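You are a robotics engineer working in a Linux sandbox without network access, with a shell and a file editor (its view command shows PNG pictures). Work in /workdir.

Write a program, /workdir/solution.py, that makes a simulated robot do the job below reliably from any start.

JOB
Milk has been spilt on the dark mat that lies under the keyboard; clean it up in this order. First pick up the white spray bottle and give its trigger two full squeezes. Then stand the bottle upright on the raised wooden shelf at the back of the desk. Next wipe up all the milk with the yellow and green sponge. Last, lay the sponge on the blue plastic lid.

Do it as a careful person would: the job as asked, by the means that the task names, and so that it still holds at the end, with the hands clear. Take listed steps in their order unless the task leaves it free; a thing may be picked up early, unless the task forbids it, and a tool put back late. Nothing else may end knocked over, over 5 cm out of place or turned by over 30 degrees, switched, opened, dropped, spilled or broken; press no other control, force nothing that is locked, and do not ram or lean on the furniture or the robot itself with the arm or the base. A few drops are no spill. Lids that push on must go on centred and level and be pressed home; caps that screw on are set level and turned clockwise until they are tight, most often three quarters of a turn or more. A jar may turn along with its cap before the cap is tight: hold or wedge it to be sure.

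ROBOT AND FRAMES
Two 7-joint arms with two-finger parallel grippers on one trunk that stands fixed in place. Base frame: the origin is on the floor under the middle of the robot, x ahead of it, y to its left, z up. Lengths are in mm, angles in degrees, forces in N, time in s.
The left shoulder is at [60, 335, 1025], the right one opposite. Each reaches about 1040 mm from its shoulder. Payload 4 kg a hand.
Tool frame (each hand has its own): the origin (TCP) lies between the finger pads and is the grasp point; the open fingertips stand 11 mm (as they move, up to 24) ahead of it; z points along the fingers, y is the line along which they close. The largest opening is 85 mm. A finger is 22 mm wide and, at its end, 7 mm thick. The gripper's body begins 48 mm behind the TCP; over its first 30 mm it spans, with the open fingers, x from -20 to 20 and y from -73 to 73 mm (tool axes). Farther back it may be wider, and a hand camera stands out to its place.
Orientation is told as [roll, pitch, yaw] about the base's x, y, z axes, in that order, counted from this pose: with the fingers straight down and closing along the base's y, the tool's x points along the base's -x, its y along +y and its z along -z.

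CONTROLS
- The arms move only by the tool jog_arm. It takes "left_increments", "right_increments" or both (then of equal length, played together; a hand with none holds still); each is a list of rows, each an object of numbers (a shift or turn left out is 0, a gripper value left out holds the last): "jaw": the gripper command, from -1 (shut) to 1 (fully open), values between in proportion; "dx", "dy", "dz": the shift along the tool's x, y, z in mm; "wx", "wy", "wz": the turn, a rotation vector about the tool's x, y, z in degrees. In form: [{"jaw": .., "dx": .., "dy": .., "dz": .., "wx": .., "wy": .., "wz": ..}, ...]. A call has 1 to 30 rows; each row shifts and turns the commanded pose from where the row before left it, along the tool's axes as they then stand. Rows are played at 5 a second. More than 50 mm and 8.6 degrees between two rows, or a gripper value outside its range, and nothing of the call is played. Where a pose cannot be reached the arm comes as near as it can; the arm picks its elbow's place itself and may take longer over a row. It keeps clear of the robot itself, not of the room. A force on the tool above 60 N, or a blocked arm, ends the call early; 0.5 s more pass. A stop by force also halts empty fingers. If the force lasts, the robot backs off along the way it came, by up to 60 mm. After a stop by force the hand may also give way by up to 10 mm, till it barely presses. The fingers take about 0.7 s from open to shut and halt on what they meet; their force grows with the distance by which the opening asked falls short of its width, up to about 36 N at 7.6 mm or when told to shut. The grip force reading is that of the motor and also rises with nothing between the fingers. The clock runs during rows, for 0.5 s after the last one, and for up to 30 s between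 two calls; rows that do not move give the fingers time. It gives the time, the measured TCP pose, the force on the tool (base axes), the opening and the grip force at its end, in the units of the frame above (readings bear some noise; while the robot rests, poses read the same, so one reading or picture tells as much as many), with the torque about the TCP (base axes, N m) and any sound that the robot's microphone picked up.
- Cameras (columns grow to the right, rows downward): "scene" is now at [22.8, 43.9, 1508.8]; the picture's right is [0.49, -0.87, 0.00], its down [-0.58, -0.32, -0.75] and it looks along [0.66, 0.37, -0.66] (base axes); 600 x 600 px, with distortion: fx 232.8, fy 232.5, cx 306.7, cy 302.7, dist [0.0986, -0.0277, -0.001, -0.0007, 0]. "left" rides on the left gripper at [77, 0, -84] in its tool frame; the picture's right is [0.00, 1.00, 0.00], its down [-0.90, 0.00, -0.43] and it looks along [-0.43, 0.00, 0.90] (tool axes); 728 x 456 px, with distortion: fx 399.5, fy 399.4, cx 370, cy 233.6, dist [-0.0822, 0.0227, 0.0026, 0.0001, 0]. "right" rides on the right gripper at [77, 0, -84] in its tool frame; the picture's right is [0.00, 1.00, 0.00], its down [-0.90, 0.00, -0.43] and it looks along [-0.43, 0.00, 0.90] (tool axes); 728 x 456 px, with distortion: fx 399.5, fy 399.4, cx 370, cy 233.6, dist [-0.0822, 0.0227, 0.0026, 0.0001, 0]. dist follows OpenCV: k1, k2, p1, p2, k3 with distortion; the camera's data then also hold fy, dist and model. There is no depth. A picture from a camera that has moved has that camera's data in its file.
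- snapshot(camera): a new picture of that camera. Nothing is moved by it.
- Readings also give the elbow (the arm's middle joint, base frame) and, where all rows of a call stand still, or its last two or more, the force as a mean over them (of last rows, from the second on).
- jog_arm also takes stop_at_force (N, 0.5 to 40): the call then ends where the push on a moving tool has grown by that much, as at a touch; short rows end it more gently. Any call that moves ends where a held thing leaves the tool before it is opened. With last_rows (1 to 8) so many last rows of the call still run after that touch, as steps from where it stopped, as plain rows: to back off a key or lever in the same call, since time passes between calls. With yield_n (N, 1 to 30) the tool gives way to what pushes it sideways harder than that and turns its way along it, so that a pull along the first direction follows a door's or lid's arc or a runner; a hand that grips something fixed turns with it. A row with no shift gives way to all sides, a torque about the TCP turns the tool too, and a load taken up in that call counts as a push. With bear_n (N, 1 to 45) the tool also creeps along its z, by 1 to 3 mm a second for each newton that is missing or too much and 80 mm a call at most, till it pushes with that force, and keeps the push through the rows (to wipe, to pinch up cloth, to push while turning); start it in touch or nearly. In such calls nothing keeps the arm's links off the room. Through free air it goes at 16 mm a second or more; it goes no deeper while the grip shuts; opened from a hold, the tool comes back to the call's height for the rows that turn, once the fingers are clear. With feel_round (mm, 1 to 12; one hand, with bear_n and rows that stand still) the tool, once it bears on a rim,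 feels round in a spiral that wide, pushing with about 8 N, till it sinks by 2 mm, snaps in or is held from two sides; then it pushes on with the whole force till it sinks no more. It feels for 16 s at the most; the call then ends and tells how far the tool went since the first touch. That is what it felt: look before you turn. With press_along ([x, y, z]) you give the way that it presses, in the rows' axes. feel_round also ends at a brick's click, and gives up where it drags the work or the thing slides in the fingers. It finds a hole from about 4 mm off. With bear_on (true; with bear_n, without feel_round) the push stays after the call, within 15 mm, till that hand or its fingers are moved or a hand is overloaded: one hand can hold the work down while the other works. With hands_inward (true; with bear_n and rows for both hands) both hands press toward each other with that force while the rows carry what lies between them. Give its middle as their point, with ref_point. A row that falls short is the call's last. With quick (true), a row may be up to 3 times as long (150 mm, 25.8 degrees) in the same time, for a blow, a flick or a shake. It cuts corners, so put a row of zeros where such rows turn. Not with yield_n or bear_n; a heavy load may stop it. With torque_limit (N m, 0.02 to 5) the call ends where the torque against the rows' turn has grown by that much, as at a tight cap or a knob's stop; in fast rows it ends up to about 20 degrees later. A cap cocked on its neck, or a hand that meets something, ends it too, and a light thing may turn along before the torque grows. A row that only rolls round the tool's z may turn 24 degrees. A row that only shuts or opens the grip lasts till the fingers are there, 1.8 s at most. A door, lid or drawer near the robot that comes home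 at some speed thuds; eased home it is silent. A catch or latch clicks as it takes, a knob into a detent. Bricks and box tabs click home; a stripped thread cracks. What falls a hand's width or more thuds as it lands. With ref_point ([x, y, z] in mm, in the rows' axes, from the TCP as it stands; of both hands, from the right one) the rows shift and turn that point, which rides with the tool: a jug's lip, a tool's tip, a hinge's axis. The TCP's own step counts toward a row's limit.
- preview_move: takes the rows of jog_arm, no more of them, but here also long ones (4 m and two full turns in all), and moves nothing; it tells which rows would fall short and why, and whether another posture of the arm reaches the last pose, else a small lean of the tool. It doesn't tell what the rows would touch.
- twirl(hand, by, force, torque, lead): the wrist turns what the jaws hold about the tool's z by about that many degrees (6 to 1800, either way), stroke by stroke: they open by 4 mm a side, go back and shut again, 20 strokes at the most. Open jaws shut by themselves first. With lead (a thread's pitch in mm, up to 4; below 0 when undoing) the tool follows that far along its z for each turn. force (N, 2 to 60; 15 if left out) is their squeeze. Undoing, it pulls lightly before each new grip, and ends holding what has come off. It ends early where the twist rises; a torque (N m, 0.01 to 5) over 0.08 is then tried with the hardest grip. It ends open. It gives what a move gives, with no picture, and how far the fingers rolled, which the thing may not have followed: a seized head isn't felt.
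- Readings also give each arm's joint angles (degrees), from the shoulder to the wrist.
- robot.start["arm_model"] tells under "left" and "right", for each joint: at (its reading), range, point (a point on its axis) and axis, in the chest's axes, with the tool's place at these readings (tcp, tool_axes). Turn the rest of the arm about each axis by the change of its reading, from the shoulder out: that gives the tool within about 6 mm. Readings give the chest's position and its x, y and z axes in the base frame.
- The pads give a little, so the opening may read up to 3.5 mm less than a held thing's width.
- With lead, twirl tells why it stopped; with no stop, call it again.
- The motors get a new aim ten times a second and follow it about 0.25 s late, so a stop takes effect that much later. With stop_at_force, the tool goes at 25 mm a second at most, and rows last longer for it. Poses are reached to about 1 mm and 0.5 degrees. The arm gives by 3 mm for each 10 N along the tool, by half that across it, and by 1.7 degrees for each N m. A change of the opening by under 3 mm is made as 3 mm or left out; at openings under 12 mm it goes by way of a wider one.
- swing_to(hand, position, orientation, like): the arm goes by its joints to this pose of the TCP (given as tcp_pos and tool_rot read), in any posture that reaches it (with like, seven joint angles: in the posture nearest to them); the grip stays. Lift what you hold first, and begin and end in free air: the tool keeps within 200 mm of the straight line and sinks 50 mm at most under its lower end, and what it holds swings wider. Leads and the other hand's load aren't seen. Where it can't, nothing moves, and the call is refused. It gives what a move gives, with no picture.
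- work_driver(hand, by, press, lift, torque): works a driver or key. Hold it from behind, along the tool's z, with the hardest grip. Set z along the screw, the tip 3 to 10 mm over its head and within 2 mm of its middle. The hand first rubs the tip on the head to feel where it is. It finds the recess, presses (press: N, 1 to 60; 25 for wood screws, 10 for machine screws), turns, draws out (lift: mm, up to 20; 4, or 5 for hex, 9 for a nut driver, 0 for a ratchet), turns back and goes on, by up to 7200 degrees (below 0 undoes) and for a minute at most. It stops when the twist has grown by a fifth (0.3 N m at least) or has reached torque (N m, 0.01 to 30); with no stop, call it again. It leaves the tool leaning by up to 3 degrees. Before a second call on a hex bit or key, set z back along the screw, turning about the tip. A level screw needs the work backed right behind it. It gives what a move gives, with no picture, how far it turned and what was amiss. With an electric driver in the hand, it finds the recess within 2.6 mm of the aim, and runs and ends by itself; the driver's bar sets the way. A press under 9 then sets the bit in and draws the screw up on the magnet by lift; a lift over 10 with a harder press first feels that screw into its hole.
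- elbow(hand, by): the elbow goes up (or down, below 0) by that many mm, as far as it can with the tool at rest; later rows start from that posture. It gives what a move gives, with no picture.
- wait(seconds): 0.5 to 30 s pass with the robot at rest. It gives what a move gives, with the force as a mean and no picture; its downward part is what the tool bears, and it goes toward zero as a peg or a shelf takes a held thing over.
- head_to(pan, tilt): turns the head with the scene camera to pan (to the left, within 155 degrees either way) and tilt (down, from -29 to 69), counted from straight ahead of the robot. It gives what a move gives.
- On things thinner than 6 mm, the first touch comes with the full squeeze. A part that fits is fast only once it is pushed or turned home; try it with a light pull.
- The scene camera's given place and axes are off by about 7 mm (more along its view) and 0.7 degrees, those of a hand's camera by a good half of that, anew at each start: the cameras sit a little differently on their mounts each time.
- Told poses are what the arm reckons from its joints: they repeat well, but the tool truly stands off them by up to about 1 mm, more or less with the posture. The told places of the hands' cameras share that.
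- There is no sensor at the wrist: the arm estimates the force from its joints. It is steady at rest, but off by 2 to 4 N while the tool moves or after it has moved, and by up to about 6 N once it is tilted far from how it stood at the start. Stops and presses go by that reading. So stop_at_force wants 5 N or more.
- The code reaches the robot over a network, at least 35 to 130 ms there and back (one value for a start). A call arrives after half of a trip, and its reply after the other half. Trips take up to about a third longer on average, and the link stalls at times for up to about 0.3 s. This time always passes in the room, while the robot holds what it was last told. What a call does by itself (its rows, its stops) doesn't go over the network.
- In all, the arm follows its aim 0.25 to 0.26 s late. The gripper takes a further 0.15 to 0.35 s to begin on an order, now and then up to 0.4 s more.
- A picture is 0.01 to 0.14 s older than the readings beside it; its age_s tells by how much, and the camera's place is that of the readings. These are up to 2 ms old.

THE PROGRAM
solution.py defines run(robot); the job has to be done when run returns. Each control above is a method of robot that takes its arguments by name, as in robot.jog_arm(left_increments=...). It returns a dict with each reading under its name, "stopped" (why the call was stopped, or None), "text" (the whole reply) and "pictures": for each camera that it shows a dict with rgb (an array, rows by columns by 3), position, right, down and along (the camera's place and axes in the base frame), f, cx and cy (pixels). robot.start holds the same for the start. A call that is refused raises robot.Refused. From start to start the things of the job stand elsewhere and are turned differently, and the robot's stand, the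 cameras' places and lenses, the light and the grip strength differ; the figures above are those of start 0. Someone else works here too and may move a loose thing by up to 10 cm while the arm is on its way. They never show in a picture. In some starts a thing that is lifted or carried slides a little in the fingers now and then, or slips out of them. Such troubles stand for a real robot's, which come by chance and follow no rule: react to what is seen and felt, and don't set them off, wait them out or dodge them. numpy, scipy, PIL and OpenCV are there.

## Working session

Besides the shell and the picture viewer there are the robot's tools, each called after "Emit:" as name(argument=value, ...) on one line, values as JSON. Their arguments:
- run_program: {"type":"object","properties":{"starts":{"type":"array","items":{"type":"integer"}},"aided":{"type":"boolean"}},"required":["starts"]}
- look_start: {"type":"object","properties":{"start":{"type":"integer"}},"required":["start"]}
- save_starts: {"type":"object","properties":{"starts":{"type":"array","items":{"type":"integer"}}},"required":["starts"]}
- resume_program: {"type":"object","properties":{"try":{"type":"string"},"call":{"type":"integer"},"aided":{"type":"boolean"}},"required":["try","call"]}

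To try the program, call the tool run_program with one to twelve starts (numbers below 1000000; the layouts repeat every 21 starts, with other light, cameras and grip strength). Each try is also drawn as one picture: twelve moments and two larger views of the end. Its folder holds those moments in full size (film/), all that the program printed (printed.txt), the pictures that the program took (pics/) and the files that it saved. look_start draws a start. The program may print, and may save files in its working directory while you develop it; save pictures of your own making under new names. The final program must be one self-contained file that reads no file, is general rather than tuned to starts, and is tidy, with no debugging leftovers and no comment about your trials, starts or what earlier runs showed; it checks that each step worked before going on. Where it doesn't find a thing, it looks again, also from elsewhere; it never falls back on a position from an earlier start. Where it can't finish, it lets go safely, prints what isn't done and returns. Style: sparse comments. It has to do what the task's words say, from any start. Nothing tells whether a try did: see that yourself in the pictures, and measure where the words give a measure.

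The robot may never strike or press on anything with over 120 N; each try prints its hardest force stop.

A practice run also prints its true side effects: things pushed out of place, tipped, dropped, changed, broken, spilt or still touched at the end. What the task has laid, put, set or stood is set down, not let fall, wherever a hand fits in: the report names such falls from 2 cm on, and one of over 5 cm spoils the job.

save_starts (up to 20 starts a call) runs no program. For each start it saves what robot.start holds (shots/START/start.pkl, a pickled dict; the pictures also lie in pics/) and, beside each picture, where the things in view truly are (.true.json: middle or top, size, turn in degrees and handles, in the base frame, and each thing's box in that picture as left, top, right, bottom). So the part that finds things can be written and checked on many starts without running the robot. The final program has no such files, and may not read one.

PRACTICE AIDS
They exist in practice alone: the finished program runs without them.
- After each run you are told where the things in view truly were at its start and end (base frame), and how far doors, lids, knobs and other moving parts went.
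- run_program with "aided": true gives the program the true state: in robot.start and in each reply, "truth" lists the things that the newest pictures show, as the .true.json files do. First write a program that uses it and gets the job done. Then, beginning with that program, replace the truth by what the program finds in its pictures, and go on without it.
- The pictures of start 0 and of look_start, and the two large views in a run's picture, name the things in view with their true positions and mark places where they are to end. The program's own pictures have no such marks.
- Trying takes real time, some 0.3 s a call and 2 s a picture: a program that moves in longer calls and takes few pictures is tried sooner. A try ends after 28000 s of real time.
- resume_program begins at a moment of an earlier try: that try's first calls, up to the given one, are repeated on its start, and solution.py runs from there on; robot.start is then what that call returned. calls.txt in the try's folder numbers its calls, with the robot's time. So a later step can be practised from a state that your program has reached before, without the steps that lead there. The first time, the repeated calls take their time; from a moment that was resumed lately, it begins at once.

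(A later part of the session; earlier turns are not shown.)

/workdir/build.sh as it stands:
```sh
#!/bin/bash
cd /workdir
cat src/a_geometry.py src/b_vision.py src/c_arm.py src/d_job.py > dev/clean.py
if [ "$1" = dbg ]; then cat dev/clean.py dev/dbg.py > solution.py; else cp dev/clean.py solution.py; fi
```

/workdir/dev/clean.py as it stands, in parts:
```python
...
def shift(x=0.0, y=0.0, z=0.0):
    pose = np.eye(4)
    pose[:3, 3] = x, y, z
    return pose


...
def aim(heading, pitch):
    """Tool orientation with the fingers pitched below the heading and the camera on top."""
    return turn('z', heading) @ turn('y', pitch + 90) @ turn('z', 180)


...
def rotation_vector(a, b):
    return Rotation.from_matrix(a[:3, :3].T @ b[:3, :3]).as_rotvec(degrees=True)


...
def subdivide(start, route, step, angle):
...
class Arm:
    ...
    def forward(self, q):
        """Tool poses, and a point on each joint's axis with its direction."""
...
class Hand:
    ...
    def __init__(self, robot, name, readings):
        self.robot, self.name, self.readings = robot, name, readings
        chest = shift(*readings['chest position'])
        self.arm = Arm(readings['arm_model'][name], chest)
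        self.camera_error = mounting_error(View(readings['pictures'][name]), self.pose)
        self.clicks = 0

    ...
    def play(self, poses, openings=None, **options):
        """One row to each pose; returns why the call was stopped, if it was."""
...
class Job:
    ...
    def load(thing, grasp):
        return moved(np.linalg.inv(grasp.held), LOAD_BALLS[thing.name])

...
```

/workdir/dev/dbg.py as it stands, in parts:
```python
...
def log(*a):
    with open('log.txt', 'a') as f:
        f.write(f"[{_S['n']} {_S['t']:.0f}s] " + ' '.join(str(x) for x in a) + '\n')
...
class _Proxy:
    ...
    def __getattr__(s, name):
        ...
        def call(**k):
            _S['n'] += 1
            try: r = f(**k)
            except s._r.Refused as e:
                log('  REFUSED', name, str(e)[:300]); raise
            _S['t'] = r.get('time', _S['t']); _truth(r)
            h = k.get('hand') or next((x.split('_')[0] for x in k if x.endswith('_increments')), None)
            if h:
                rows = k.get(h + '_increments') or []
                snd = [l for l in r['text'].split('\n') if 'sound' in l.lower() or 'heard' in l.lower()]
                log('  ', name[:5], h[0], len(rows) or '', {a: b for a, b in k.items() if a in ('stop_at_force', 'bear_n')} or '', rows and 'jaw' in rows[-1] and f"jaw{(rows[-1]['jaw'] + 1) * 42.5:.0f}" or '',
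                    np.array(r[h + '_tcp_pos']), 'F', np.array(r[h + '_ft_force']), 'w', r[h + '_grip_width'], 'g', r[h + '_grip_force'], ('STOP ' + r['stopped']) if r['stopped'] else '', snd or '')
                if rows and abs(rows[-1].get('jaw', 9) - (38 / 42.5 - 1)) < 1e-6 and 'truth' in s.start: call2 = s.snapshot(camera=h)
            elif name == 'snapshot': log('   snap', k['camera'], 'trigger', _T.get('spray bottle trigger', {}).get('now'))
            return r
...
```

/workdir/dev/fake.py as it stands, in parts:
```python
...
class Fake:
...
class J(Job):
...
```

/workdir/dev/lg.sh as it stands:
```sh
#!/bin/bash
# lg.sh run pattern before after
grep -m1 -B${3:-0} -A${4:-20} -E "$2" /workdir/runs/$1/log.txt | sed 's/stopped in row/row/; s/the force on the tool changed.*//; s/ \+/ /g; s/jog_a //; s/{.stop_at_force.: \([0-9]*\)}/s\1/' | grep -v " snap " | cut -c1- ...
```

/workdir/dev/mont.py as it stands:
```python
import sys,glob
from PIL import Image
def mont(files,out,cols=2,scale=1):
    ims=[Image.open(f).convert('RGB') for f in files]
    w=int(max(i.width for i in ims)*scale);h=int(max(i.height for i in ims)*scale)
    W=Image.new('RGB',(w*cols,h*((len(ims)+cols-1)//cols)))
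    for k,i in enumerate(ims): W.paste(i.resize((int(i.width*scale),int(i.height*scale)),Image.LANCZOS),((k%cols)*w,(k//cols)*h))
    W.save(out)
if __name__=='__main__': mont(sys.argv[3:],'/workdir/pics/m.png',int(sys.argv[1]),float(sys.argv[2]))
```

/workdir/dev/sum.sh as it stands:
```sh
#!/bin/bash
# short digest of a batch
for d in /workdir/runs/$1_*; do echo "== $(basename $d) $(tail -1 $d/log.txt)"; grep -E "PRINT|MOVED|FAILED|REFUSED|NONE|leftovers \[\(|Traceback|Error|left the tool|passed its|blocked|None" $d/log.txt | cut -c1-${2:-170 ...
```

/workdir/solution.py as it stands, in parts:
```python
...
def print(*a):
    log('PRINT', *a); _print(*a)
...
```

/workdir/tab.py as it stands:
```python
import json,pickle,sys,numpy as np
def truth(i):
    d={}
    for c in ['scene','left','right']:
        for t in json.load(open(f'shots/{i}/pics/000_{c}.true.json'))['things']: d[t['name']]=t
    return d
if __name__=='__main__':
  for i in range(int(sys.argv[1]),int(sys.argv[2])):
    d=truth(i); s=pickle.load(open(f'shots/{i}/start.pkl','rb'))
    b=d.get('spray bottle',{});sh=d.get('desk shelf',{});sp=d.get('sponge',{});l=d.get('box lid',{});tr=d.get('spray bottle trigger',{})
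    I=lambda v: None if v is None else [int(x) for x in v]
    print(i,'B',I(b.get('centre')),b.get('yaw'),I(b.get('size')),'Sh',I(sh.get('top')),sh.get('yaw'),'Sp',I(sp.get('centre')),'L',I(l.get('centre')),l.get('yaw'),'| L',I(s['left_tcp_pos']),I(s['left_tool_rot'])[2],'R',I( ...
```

```bash
cd /workdir; dev/sum.sh 013 150 5; dev/lg.sh 013_start215 "finds no rest" 11 9; echo; dev/lg.sh 013_start217 "fell short" 5 6; echo; dev/lg.sh 013_start221 "no way to carry" 10 1;  echo; dev/lg.sh 013_start229 "has slid" 10 10
```

```text
== 013_start13 [154 296s] END cpu 14
[0 0s] spot bottle NONE 
== 013_start20 [134 257s] END cpu 11
[0 0s] spot bottle NONE 
[0 0s] spot sponge NONE 
== 013_start212 [116 223s] END cpu 11
== 013_start214 [129 235s] END cpu 11
[8 15s] spot sponge NONE 
== 013_start215 [123 229s] END cpu 11
[68 125s] PRINT Trouble while standing the bottle on the shelf: the bottle finds no rest there.
== 013_start217 [122 232s] END cpu 12
[69 122s] PRINT Trouble while standing the bottle on the shelf: the left arm did not get there: it fell short.
== 013_start220 [121 226s] END cpu 12
[0 0s] spot bottle NONE 
[4 13s]    snap left trigger None
[4 13s] spot bottle NONE 
[6 15s]    snap left trigger None
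[6 15s] spot bottle NONE 
== 013_start221 [318 516s] END cpu 19
[106 204s] PRINT Trouble while laying the sponge on the lid: no way to carry the sponge there.
[154 277s] PRINT Trouble while laying the sponge on the lid: no way to take the sponge.
[195 337s] PRINT Trouble while laying the sponge on the lid: no way to take the sponge.
[236 398s] PRINT Trouble while laying the sponge on the lid: no way to take the sponge.
[277 457s] PRINT Trouble while laying the sponge on the lid: no way to take the sponge.
== 013_start222 [128 236s] END cpu 13
[58 104s] spot bottle NONE 
[61 106s] approach FAILED
== 013_start225 [131 246s] END cpu 11
== 013_start226 [125 249s] END cpu 12
== 013_start229 [149 262s] END cpu 12
[28 49s] PRINT Trouble while squeezing the trigger twice: the bottle has slid in the fingers.
[60 105s] spot bottle [ 310.5 -690.2 705. ] h57 up0 err [3.8 5.4 0. ] 0.7
[61 106s] r 1 [ 331.4 -658.7 907.8] F [-0.3 0.9 -2.7] w 56.1 g 0.0 
[62 108s] r 8 s12 [ 312.9 -686.7 897.2] F [ 0.5 1.5 -3.4] w 56.1 g 0.0 
[63 111s] r 6 jaw0 [ 313.8 -687.1 897.5] F [ 0.4 1.7 -3. ] w 30.7 g 40.3 
[64 112s] r 5 [ 312.1 -686.7 945.5] F [ 0.9 1. -10.3] w 32.9 g 40.7 
[64 112s] place
[65 115s] r 11 [ 312.8 -687.7 1156.7] F [ -0.5 -0.8 -10.8] w 32.9 g 41.2 
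[66 120s] r 22 [ 693.7 -870. 1153.8] F [ 0.2 0.5 -10. ] w 32.9 g 40.7 
[66 120s] touch_down
[67 124s] r 24 s5 [ 693.9 -870.6 1130.5] F [ 0.7 0. -5.4] w 32.9 g 40.6 STOP row 14 (right hand): 
[68 125s] r 14 s5 [ 694. -870.2 1130.4] F [ 1.8 0.5 -4.4] w 32.9 g 40.7 STOP row 4 (right hand): 
[68 125s] PRINT Trouble while standing the bottle on the shelf: the bottle finds no rest there.
[68 125s] let_go
[68 125s] place
[69 127s] r 20 s7 [ 693.8 -870.2 1130.4] F [ 1.3 0.1 -4.6] w 32.9 g 39.8 STOP row 5 (right hand): 
[69 127s] release
[70 130s] r 6 jaw56 [ 693.9 -870.3 1130.4] F [ 0.3 0.7 -3.2] w 56.1 g 0.1 
[71 132s] r 6 [ 681.9 -745.3 1164. ] F [-1.2 -0.2 -1. ] w 56.1 g 0.2 
[73 133s] spot bottle [ 696.6 -878.4 915. ] h94 up0 err [1.8 0.6 0. ] 0.5
[73 133s] shelve

[66 112s] l 6 jaw0 [632.4 289.9 898.8] F [ 2.2 1.9 -1.7] w 30.1 g 42.6 
[67 113s] l 4 [632.7 291. 946.3] F [ 4.1 0.5 -9.3] w 30.1 g 42.6 
[67 113s] place
[68 116s] l 11 [ 632.5 290.2 1155.7] F [ 4.5 1.8 -8. ] w 30.1 g 42.6 
[69 122s] l 23 [ 862.7 686.1 1145.6] F [ 4.4 0.4 -8.4] w 30.1 g 43.1 
[69 122s] PRINT Trouble while standing the bottle on the shelf: the left arm did not get there: it fell short.
[69 122s] let_go
[69 122s] place
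[70 128s] l 20 s7 [ 861.2 685.5 1110.4] F [ 5.2 1.6 -11.2] w 30.1 g 42.9 
[71 131s] l 20 s7 [ 859.8 684.7 1110. ] F [ 3.3 1.4 -5.5] w 30.1 g 42.9 STOP row 12 (left hand): 
[71 131s] release
[72 135s] l 6 jaw56 [ 860.9 685.1 1102. ] F [4.2 1.6 0. ] w 56.0 g 0.0 

[97 195s] l 1 [766.5 41.9 743.7] F [3.5 1.6 2.3] w 38.5 g 7.7 
[98 197s] l 4 [765.4 41. 790. ] F [ 2.9 -0.3 -2.5] w 38.0 g 6.8 
[99 199s] l 6 [705.1 155.9 888.9] F [ 2.9 -1.1 0.1] w 38.0 g 6.2 
[101 200s] leftovers []
[101 200s] lay_sponge
[106 204s] lid [2614.9 2912.3 705. ] h116 up0
[106 204s] place
[106 204s] PRINT Trouble while laying the sponge on the lid: no way to carry the sponge there.
[106 204s] let_go

[19 33s] l 5 [ 525.7 230.9 1009.3] F [ 0.6 -1.3 -8.2] w 24.1 g 41.8 
[20 35s] l 3 [ 559.7 184.4 1009.5] F [-0.7 1.2 -7.5] w 24.1 g 42.2 
[21 38s] swing r [ 420.3 -163.1 1108.7] F [-1.3 0.4 1. ] w 85.1 g 0.1 
[22 40s] swing r [ 456.3 7.5 1122.3] F [0.5 2.4 0.1] w 85.1 g 0.1 
[23 44s] swing r [ 531.1 64. 1058.5] F [ 3.4 4.6 -0.5] w 85.1 g 0.0 
[24 45s] r 3 [532.5 57.1 970.1] F [2.6 3.4 0. ] w 85.1 g 0.0 
[25 47s] r 6 jaw76 [532.7 57. 969.8] F [2.6 3.5 0.6] w 75.8 g 0.1 
[26 48s] r 1 [531.4 57.1 969.5] F [4.1 1.3 0.3] w 76.2 g 0.1 
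[28 49s] hanging ('[554.7 186.7 732.7] h161 up1', 'vs expected', array([ -4.8, 1.7, -20.2]), np.float64(0.5)) true [559.0, 184.0, 866.0]
[28 49s] PRINT Trouble while squeezing the trigger twice: the bottle has slid in the fingers.
[28 49s] let_go
[29 50s] r 6 jaw76 [531.4 57.1 969.5] F [3.9 1.1 0.3] w 76.2 g 0.1 
[30 52s] r 6 [488.6 -65.6 981.2] F [4.3 3.1 0.9] w 76.2 g 0.1 
[30 52s] place
[31 53s] l 2 [ 559.6 184.7 1030.7] F [-0.9 -1.5 -8. ] w 24.1 g 41.3 
[32 55s] l 4 [ 572. 172.5 1030.1] F [-0.1 0.1 -8. ] w 24.1 g 42.4 
[32 55s] touch_down
[33 60s] l 24 s5 [572.8 172.6 984.4] F [ 0.9 -1.5 -5.6] w 24.1 g 42.4 STOP row 21 (left hand): 
[33 60s] release
[34 62s] l 6 jaw85 [572.5 172.7 984.6] F [ 1.6 0.1 -0.2] w 85.1 g 0.0 
```

```bash
cd /workdir; python3 - <<'E'
s=open('dev/dbg.py').read()
s=s.replace("""('STOP ' + r['stopped']) if r['stopped'] else '', snd or '')""","""('STOP ' + r['stopped']) if r['stopped'] else '', snd or '', '|q', np.round(r[h + '_joint angles']).astype(int))
                if 'short' in r['text'] or 'near as' in r['text']: log('TEXT', r['text'][:400].replace(chr(10), ' / '))""")
open('dev/dbg.py','w').write(s)
E
sed -i 's/| grep -v " snap " | cut -c1-150/| grep -v " snap " | sed "${Q:-s\/|q.*\/\/}" | cut -c1-${W:-150}/' dev/lg.sh
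cp solution.py /tmp/sol013.py; ./build.sh dbg
ls runs/013_start222/pics | grep png | tr '\n' ' '; grep -n "bottle NONE" -B6 runs/013_start222/log.txt | cut -c1-120;  ls runs/013_start220/pics | grep png | head -9| tr '\n' ' ';  ls runs/013_start214/pics | grep png | head -5| tr '\n' ' '; ls runs/013_start221/pics | grep scene.png | tr '\n' ' '; sed -n 66,71p runs/013_start217/calls.txt
```

```text
000_left.png 000_right.png 000_scene.png 008_left.png 013_left.png 017_left.png 030_right.png 034_right.png 040_right.png 047_right.png 055_right.png 066_left.png 071_left.png 074_left.png 078_left.png 082_left.png 086_left.png 100_left.png 103_left.png 110_left.png 114_left.png 122_left.png 137_left.png 139_left.png 142_scene.png 150_left.png 152_left.png 155_scene.png 70-[52 97s]    jog_a l 11   [503.  330.1 932.4] F [ 2.1 -0.7  0. ] w 85.2 g 0.1  
71-[53 100s]    jog_a l 6  jaw56 [503.4 329.4 932.9] F [ 1.9 -0.8  0.1] w 56.4 g 0.0  
72-[55 101s]    snap left trigger -0.0
73-[55 101s] spot bottle [540.  206.2 705. ] h106 up0 err [0.9 2.3 0. ] 0.5
74-[56 103s]    jog_a l 4   [522.5 265.2 912.4] F [ 0.1  1.4 -0.7] w 56.4 g 0.1  
75-[58 104s]    snap left trigger -0.0
76:[58 104s] spot bottle NONE 
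000_left.png 000_right.png 000_scene.png 006_left.png 008_left.png 013_left.png 018_left.png 022_left.png 034_right.png 000_left.png 000_right.png 000_scene.png 010_left.png 015_left.png 000_scene.png 132_scene.png 145_scene.png 190_scene.png 234_scene.png 277_scene.png 320_scene.png 66 112.0 s jog_arm
67 113.3 s jog_arm
68 116.4 s jog_arm
69 121.7 s jog_arm
70 127.9 s jog_arm
71 130.8 s jog_arm
```

Emit:
run_program(starts=[217], aided=true)

```text
start 217: the program ran to its end; ended at 234 s after 122 calls; force stops 0; side effects: none; picture: runs/014_start217/film.png
truly, at the start (base frame, mm): spray bottle middle [684.0, 253.0, 840.0], turned 43.0 degrees; spray bottle trigger middle [657.0, 228.0, 930.0], turned to -0.0 degrees (shut 0.0, open 20.0); desk shelf top [884.0, 686.0, 915.0], turned -45.0 degrees; sponge middle [579.0, 155.0, 721.0]; box lid middle [509.0, 481.0, 717.0], turned 45.0 degrees
truly, at the end (base frame, mm): sponge middle [509.0, 430.0, 741.0]; box lid middle [509.0, 481.0, 717.0], turned 45.0 degrees
truly, parts that move: spray bottle trigger turns from 0 (shut) to 20 (open) degrees: -0 at the start, -0 to 20 on the way, -0 at the end; control key slides from 0 (shut) to 4 (open) mm: -0 at the start, -0 to -0 on the way, -0 at the end; shift key slides from 0 (shut) to 4 (open) mm: -0 at the start, -0 to -0 on the way, -0 at the end; function key slides from 0 (shut) to 4 (open) mm: -0 at the start, -0 to -0 on the way, -0 at the end; caps lock key slides from 0 (shut) to 4 (open) mm: -0 at the start, -0 to -0 on the way, -0 at the end; alt key slides from 0 (shut) to 4 (open) mm: -0 at the start, -0 to -0 on the way, -0 at the end; letter z key slides from 0 (shut) to 4 (open) mm: -0 at the start, -0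 to -0 on the way, -0 at the end; tab key slides from 0 (shut) to 4 (open) mm: -0 at the start, -0 to -0 on the way, -0 at the end
Trouble while standing the bottle on the shelf: the left arm did not get there: it fell short.
```

```bash
cd /workdir; Q='s/x/x/' W=420 dev/lg.sh 014_start217 "fell short" 5 8; python3 dev/mont.py 3 0.7 runs/013_start222/pics/074_left.png runs/013_start220/pics/006_left.png runs/013_start220/pics/013_left.png runs/013_start214/pics/010_left.png runs/013_start221/pics/132_scene.png
```

```text
[66 112s] l 6 jaw0 [632. 288.5 898.5] F [ 4.4 0.2 -1.6] w 30.1 g 42.2 |q [-31 54 -6 106 89 -68 -20]
[67 114s] l 4 [632.2 288.7 945.5] F [ 4.3 0.7 -8.8] w 29.5 g 42.1 |q [-32 48 -7 106 91 -68 -27]
[67 114s] place
[68 117s] l 11 [ 631.9 288.2 1156.2] F [ 5.4 0.8 -7.9] w 29.5 g 41.9 |q [-32 26 -6 97 100 -72 -60]
[69 122s] l 23 [ 863.5 685.6 1142.1] F [ 4.9 1.7 -8.8] w 29.5 g 41.9 |q [-37 58 10 36 98 -58 -96]
[69 122s] PRINT Trouble while standing the bottle on the shelf: the left arm did not get there: it fell short.
[69 122s] let_go
[69 122s] place
[70 128s] l 20 s7 [ 861.8 684.6 1114.9] F [ 4.6 0.9 -11.2] w 29.5 g 41.5 |q [-37 58 8 41 95 -56 -90]
[71 130s] l 20 s7 [ 861.1 684.4 1114.6] F [ 3.8 1. -6. ] w 29.5 g 41.9 STOP row 6 (left hand): 
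[71 130s] release
[72 132s] l 6 jaw56 [ 861.1 684.5 1114.3] F [ 2.8 -0.1 -5.9] w 55.6 g 0.0 |q [-38 58 8 42 95 -56 -88]
[73 135s] l 6 [ 740.3 715.6 1146.4] F [ 4.3 2.5 -0.9] w 55.6 g 0.1 |q [-46 46 8 61 93 -64 -78]
```

View /workdir/pics/m.png

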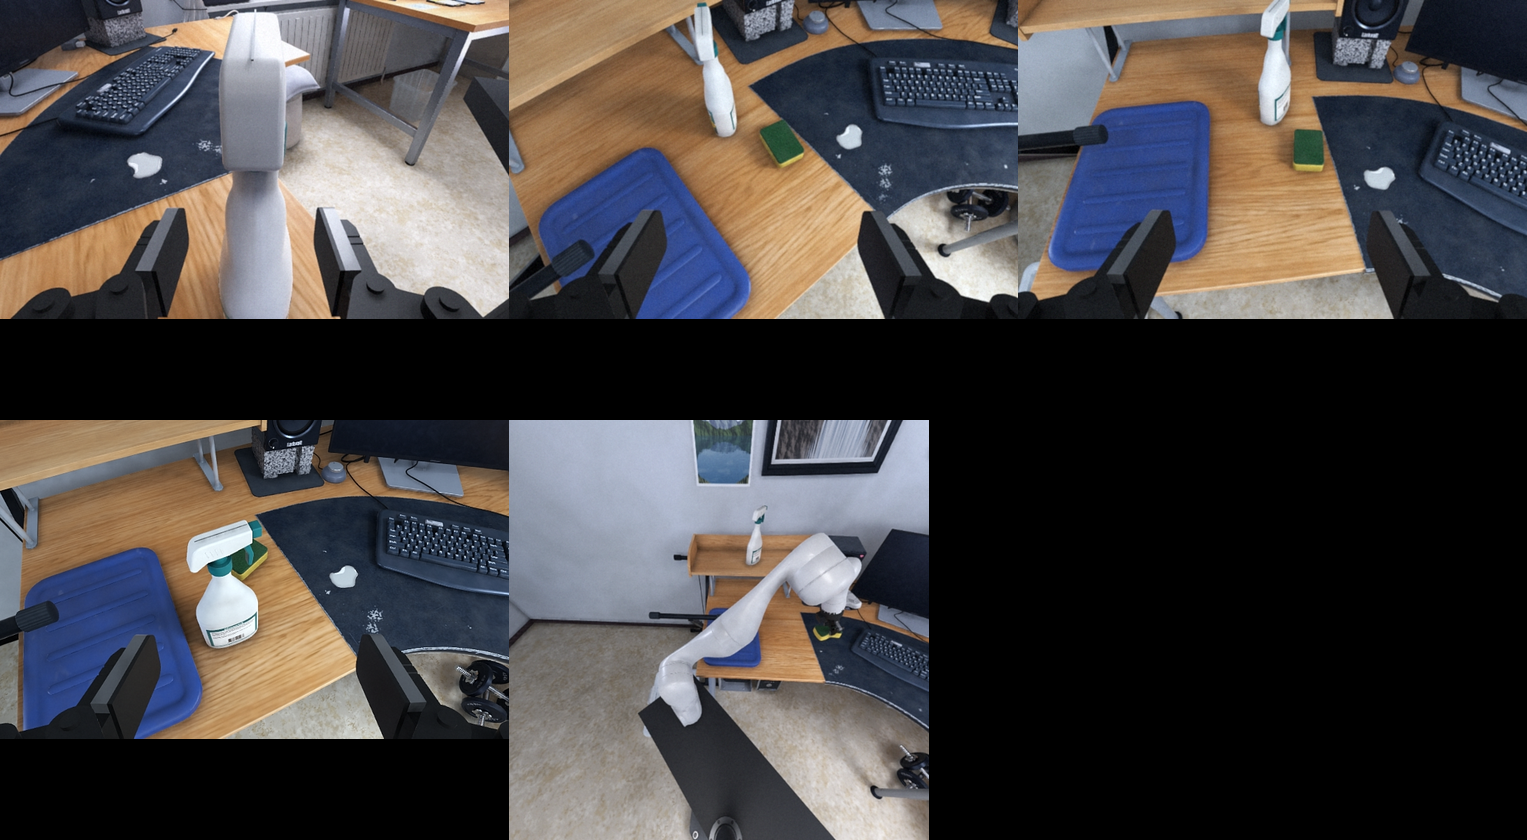

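```bash
cd /workdir; for d in runs/012* runs/013*; do echo -n "$(basename $d) "; grep -B1 -A4 "touch_down" $d/log.txt | grep -E " 1[01][0-9][0-9]\.[0-9 ]\] F" | grep -E " 11[0-9][0-9]\." | head -3 | sed 's/.*\(\[ *[0-9.]\+ \+-\?[0-9.]\+ \+1[0-9.]\+ \?\] F \[[^]]*\]\).*/\1/' | tr -s ' ' | tr '\n' ' '; echo; done
cat > /tmp/exp.py <<'E'
def run(robot):
    R=dict(robot.start); R['arm_model']=AM; R['chest position']=[0,-0.1,1024.7]
    class H(Hand):
        def __init__(s): s.robot,s.name,s.readings,s.clicks=robot,'left',R,0
    h=H(); np.set_printoptions(precision=1,suppress=True,linewidth=200)
    start=h.pose; goal=shift(864,686,1175)@aim(-15,15)
    f=open('log.txt','w')
    def rep(t,p): print(t,(h.pose-p)[:3,3],rotation_vector(p,h.pose),R['left_ft_force'],np.round(h.joints),R['time'],file=f)
    P=subdivide(start,[goal],20,5)
    h.play(P[:-6]); rep('a',P[-7])
    for p in P[-6:]: h.play([p]); rep('b',p)
    for k in range(2): R.update(robot.wait(seconds=1)); rep('w',goal)
    h.play([goal]*3); rep('again',goal)
    for hd in (0,15,30):
        p=shift(864,686,1175)@aim(hd,15); h.play(subdivide(h.pose,[p],20,5)); rep(f'hd{hd}',p)
    for d in (20,40,60,80):
        p=shift(864+d*.87,686+d*.5,1175)@aim(30,15); h.play(subdivide(h.pose,[p],20,5)); rep(f'd{d}',p)
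E
python3 - <<'E'
import pickle
st=pickle.load(open('/workdir/shots/7/start.pkl','rb'))
open('/workdir/solution.py','w').write(open('/workdir/dev/clean.py').read()+'\nAM='+repr(st['arm_model'])+'\n'+open('/tmp/exp.py').read())
E
```

```text
012_start1 [ 850.5 672.6 1154.3] F [ 1.3 -3.2 -5.4] [ 852.1 672.1 1107.3] F [ 1.3 -3.2 -1.3] [ 852.4 670.9 1107.7] F [ 1.7 -2.4 1.9] 
012_start13 
012_start14 [ 871.4 618.1 1154.2] F [ 0.5 2.6 -8.6] [ 870.8 619.1 1112.2] F [ 1.1 4. -5.7] [ 869.7 619.4 1111.9] F [ 1.6 2.9 -2.1] 
012_start20 
012_start29 [ 868.1 619.3 1155.2] F [-4.1 -0.4 -7.1] [ 866.5 620.3 1108.9] F [-6.1 1.2 -3.4] [ 866.9 619.2 1109.1] F [-4.2 0.7 2.2] 
012_start3 [ 866.2 624.3 1153.6] F [ 3.8 -0.2 -7.2] [ 868. 625. 1109.3] F [ 4. 2.7 -4.2] [ 868. 625. 1109.2] F [ 3.8 1.7 -1.5] 
012_start60 [ 872. 689. 1152.8] F [-1.7 -2.8 -8.4] [ 870.8 689.1 1111.3] F [-3.1 -3.9 -4.6] [ 872. 688.5 1109. ] F [-2.9 -3.2 -0.8] 
012_start92 [ 869.4 624.2 1156.3] F [-2.1 2.5 -9.9] [ 870.2 624.4 1114.1] F [-2.6 0. -4.6] [ 871. 624.3 1114.1] F [-0.1 1.2 -2.2] 
013_start13 [ 838.4 663.2 1155. ] F [ 0.5 -0.2 -7.3] [ 839.1 662.1 1108.9] F [0.5 0.7 0.4] [ 717. 695.9 1141.8] F [ 1.1 -0.1 1.4] 
013_start20 [ 692.1 -864.4 1157. ] F [-1.8 2.9 -7.5] [ 690.6 -866. 1116.5] F [-0.4 4.2 -3. ] [ 690.4 -865.7 1116.4] F [ 0.6 4.1 -2. ] 
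013_start212 [ 825. 668.5 1154.2] F [-3.2 -1. -9.7] [ 823.6 668.9 1116.5] F [-4.1 -1.1 -5. ] [ 823.1 668.9 1116.4] F [-3.9 -1.2 -2.4] 
013_start214 [ 835. 650.1 1154.7] F [ 1.5 -0.2 -9. ] [ 834.4 650.6 1108.1] F [ 2.8 -0.1 -4.9] [ 834. 650.7 1108.2] F [ 2.1 0.3 -0.4] 
013_start215 [ 693.7 -870. 1153.8] F [ 0.2 0.5 -10. ] [ 693.9 -870.6 1130.5] F [ 0.7 0. -5.4] [ 694. -870.2 1130.4] F [ 1.8 0.5 -4.4] 
013_start217 
013_start220 [ 812.2 834. 1149.1] F [-1.7 4.4 -7.2] [ 811.3 832.7 1108.2] F [-2.5 4.5 -3.8] [ 811.2 832.6 1108.2] F [-0.6 3.9 -0.9] 
013_start221 [ 836.7 728.9 1155.6] F [ 4. 3.8 -8.1] [ 838.1 726.8 1109.4] F [ 4.6 1.7 -4.4] [ 838.2 726.6 1107.4] F [4.5 1.5 0.8] 
013_start222 [ 836.8 657.6 1157.1] F [ 1.5 0. -6. ] [ 836.1 657.9 1107.3] F [ 0.9 -0.6 -0.9] [ 836.1 657.9 1107.2] F [ 1. -0.5 2.4] 
013_start225 [ 868.9 628.6 1154.4] F [-3.4 0.3 -7.6] [ 867.6 629.3 1111.5] F [-2.8 -1.7 -2.7] [ 867.4 629.6 1110.7] F [-2.1 -0.6 0.3] 
013_start226 [ 836.8 730.1 1154.2] F [-2.1 -2.8 -7.1] [ 835.4 730.4 1108.3] F [-2.5 -3.2 -3.2] [ 835.9 730.7 1106.8] F [-2. -2.9 0.2] 
013_start229 [ 570.8 173.2 1114.8] F [ 2. -0.8 -1.5] [ 835. 725.4 1156.6] F [ -0.9 -1.6 -10.4] [ 836.1 725. 1110.6] F [ 1. 0. -5.5] 
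```

Emit:
resume_program(try="014_start217", call=68, aided=true)

```text
start 217: the program crashed; ended at 130 s after 10 calls; force stops 0; side effects: spray is still touched; sponge was laid on the spill, not wiped over it; picture: runs/015_start217/film.png
truly, at the start (base frame, mm): spray bottle middle [684.0, 253.0, 840.0], turned 43.0 degrees; spray bottle trigger middle [657.0, 228.0, 930.0], turned to -0.0 degrees (shut 0.0, open 20.0); desk shelf top [884.0, 686.0, 915.0], turned -45.0 degrees; sponge middle [579.0, 155.0, 721.0]; box lid middle [509.0, 481.0, 717.0], turned 45.0 degrees
truly, at the end (base frame, mm): spray bottle middle [865.0, 688.0, 1053.0], turned 145.0 degrees; spray bottle trigger middle [907.0, 670.0, 1139.0], turned to -0.0 degrees (shut 0.0, open 20.0); sponge middle [579.0, 155.0, 721.0]; box lid middle [509.0, 481.0, 717.0], turned 45.0 degrees
truly, parts that move: spray bottle trigger turns from 0 (shut) to 20 (open) degrees: -0 at the start, -0 to 20 on the way, -0 at the end; control key slides from 0 (shut) to 4 (open) mm: -0 at the start, -0 to -0 on the way, -0 at the end; shift key slides from 0 (shut) to 4 (open) mm: -0 at the start, -0 to -0 on the way, -0 at the end
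Traceback (most recent call last):
  File "solution.py", line 1359, in run
    h.play([goal]*3); rep('again',goal)
    ~~~~~~^^^^^^^^^^
  File "solution.py", line 650, in play
    reply = self.robot.jog_arm(**{self.name + '_increments': rows}, **options)
Refused: row 1 steps farther than a row can; nothing moved
```

```bash
cd /workdir; cat runs/015_start217/log.txt
```

```text
a [0.4 0.1 0.2] [0.  0.1 0. ] [6.0, 3.1, -9.2] [-37.  46.   4.  56.  98. -64. -84.] 120.9
b [ 0.3  0.6 -0.1] [ 0.1 -0.3  0.1] [5.1, 0.2, -8.8] [-37.  48.   6.  53.  98. -63. -86.] 121.9
b [-1.   0.2  0.5] [-0.2  0.1 -0.3] [6.6, 1.8, -11.5] [-37.  49.   6.  49.  98. -63. -88.] 123.4
b [ 0.4 -0.2 -0.4] [0.1 0.2 0.3] [3.2, 2.9, -10.1] [-37.  51.   7.  46.  98. -61. -90.] 124.1
b [-0.2 -0.1 -0.2] [-0.2 -0.2  0. ] [3.8, 0.5, -12.0] [-37.  53.   8.  40.  99. -61. -94.] 124.9
b [-0.3  0.9 -2.2] [ 0.2 -0.1 -0.1] [6.4, 0.4, -9.8] [-37.  56.   9.  36.  99. -60. -97.] 125.7
b [ 1.2  0.7 -6. ] [-0.2  0.  -0.6] [4.7, 2.1, -10.6] [ -38.   59.   11.   29.   99.  -60. -102.] 126.4
w [  7.4   4.6 -60.1] [-1.  -2.2 -3.2] [4.4, 2.0, -7.7] [ -38.   63.   11.   30.   99.  -60. -102.] 128.0
w [  7.3   4.6 -60.1] [-0.9 -2.2 -3.2] [4.5, 2.0, -7.4] [ -38.   63.   11.   30.  100.  -60. -102.] 129.5
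```

```bash
cd /workdir; cat > dev/f4.py <<'E'
import sys; sys.argv=['x']
src=open('/workdir/dev/fake.py').read().split("if __name__")[0]
exec(src)
np.set_printoptions(precision=1,suppress=True,linewidth=160)
def torque(a,q,load):
    tool,j,ax=a.forward(np.array(q,float).reshape(-1,7))
    m=1.98*(j[:,3]-j[:,1])+1.9*(j[:,5]-j[:,1])+(1.03+load)*(tool[:,:3,3]-j[:,1])
    M=np.cross(m,(0,0,-9.81e-3)); return np.abs((M*ax[:,1]).sum(1)),np.abs((M*ax[:,2]).sum(1))
a=Fake(7,0).A['left']
for q in ([-37,46,4,56,98,-64,-84],[-37,51,7,46,98,-61,-90],[-37,53,8,40,99,-61,-94],[-37,56,9,36,99,-60,-97],[-38,59,11,29,99,-60,-102],[-37,58,10,36,98,-58,-96],[-37,58,8,41,95,-56,-90],[-32,48,-7,106,91,-68,-27]): print(q,torque(a,q,.82),torque(a,q,0))
import re,collections
os_=Fake.set
def st(s,h,q,T=None):
    os_(s,h,q,T); ld=.82 if s.r[h+'_grip_width']==28 else 0; t=torque(s.A[h],q,ld)[0][0]; s.mx[s.stage]=max(s.mx.get(s.stage,0),round(t,1))
Fake.set=st
for i in range(21):
    r=Fake(i,0); r.mx={}; job=J(r)
    for f in(job.survey,job.spray,job.shelve,job.wipe,job.lay_sponge): r.stage=f.__name__; f()
    print(i,[float(v) for v in r.mx.values()])
E
python3 dev/f4.py
```

```text
[-37, 46, 4, 56, 98, -64, -84] (array([30.8]), array([3.1])) (array([24.8]), array([1.7]))
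[-37, 51, 7, 46, 98, -61, -90] (array([32.8]), array([2.9])) (array([26.4]), array([1.5]))
[-37, 53, 8, 40, 99, -61, -94] (array([33.5]), array([2.9])) (array([26.9]), array([1.5]))
[-37, 56, 9, 36, 99, -60, -97] (array([34.3]), array([2.9])) (array([27.6]), array([1.5]))
[-38, 59, 11, 29, 99, -60, -102] (array([35.1]), array([3.])) (array([28.2]), array([1.5]))
[-37, 58, 10, 36, 98, -58, -96] (array([34.9]), array([2.8])) (array([28.1]), array([1.4]))
[-37, 58, 8, 41, 95, -56, -90] (array([34.8]), array([2.9])) (array([28.]), array([1.5]))
[-32, 48, -7, 106, 91, -68, -27] (array([22.9]), array([5.2])) (array([19.2]), array([3.2]))
0 [11.7, 30.7, 31.6, 27.8, 22.1]
1 [13.7, 30.6, 33.5, 29.3, 22.8]
2 [8.6, 28.0, 33.4, 28.7, 23.0]
3 [8.6, 33.2, 30.9, 28.5, 21.7]
4 [10.8, 22.8, 33.5, 26.9, 20.7]
5 [14.9, 30.6, 32.1, 20.7, 19.3]
6 [15.6, 28.1, 30.9, 19.6, 18.5]
7 [8.6, 29.1, 31.6, 27.3, 20.2]
8 [10.8, 30.2, 33.3, 28.6, 22.5]
9 [12.0, 30.1, 31.7, 28.2, 22.0]
10 [8.3, 30.3, 33.4, 25.6, 19.5]
11 [11.1, 28.0, 32.8, 28.2, 22.8]
12 [12.7, 24.7, 30.4, 28.4, 22.5]
13 [9.1, 31.0, 30.0, 28.7, 23.1]
14 [12.0, 30.3, 33.4, 28.4, 21.5]
15 [9.3, 27.2, 34.0, 28.1, 20.7]
16 [10.6, 26.5, 31.0, 28.2, 22.8]
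17 [10.0, 30.1, 30.1, 28.9, 23.4]
18 [11.7, 30.3, 33.7, 27.4, 20.5]
19 [10.6, 23.9, 33.1, 27.0, 22.5]
20 [15.6, 30.6, 33.2, 21.6, 18.3]
```

```bash
cd /workdir; ls; cat build.sh; wc -l src/*.py; cat src/a_geometry.py
```

```text
build.sh
dev
pics
runs
shots
solution.py
src
start0
tab.py
#!/bin/bash
cd /workdir
cat src/a_geometry.py src/b_vision.py src/c_arm.py src/d_job.py > dev/clean.py
if [ "$1" = dbg ]; then cat dev/clean.py dev/dbg.py > solution.py; else cp dev/clean.py solution.py; fi
   90 src/a_geometry.py
  333 src/b_vision.py
  274 src/c_arm.py
  647 src/d_job.py
 1344 total
"""Squeeze the spray bottle twice, shelve it, wipe up the milk and lay the sponge on the lid.

Poses are 4 x 4 matrices in the base frame, in mm. The desk's frame has x toward the
desk's back and y to its left; the bottle's frame has x from its nozzle to its tail.
"""
import itertools
from collections import namedtuple

import cv2
import numpy as np
from scipy.ndimage import map_coordinates
from scipy.spatial.transform import Rotation

DESK_Z, LID_Z, SHELF_Z = 705, 725, 915


class Trouble(Exception):
    """A step cannot go on as it was planned."""


# ---------------------------------------------------------------- poses

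def shift(x=0.0, y=0.0, z=0.0):
    pose = np.eye(4)
    pose[:3, 3] = x, y, z
    return pose


def turn(axes, angles):
    pose = np.eye(4)
    pose[:3, :3] = Rotation.from_euler(axes, angles, degrees=True).as_matrix()
    return pose


FINGERS_DOWN = turn('y', 180)


def aim(heading, pitch):
    """Tool orientation with the fingers pitched below the heading and the camera on top."""
    return turn('z', heading) @ turn('y', pitch + 90) @ turn('z', 180)


def apply(pose, points):
    return np.asarray(points, float) @ pose[:3, :3].T + pose[:3, 3]


def bearing(start, end):
    return np.degrees(np.arctan2(end[1] - start[1], end[0] - start[0]))


def heading_of(pose):
    return bearing((0, 0), pose[:2, 0])


def wrap(angle):
    return (angle + 180) % 360 - 180


def rotation_vector(a, b):
    return Rotation.from_matrix(a[:3, :3].T @ b[:3, :3]).as_rotvec(degrees=True)


def gap(a, b):
    """Distance and angle between two poses."""
    return np.linalg.norm(a[:3, 3] - b[:3, 3]), np.linalg.norm(rotation_vector(a, b))


def raised(pose, height):
    return shift(z=height) @ pose


def backed(pose, distance):
    return pose @ shift(z=-distance)


def subdivide(start, route, step, angle):
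    poses = []
    for end in route:
        distance, swing = gap(start, end)
        count = max(1, int(np.ceil(max(distance / step, swing / angle))))
        parts = np.arange(1, count + 1)[:, None] / count
        leg = np.tile(np.eye(4), (count, 1, 1))
        leg[:, :3, :3] = start[:3, :3] @ Rotation.from_rotvec(
            parts * rotation_vector(start, end), degrees=True).as_matrix()
        leg[:, :3, 3] = start[:3, 3] + parts * (end[:3, 3] - start[:3, 3])
        poses.extend(leg)
        start = end
    return poses
```

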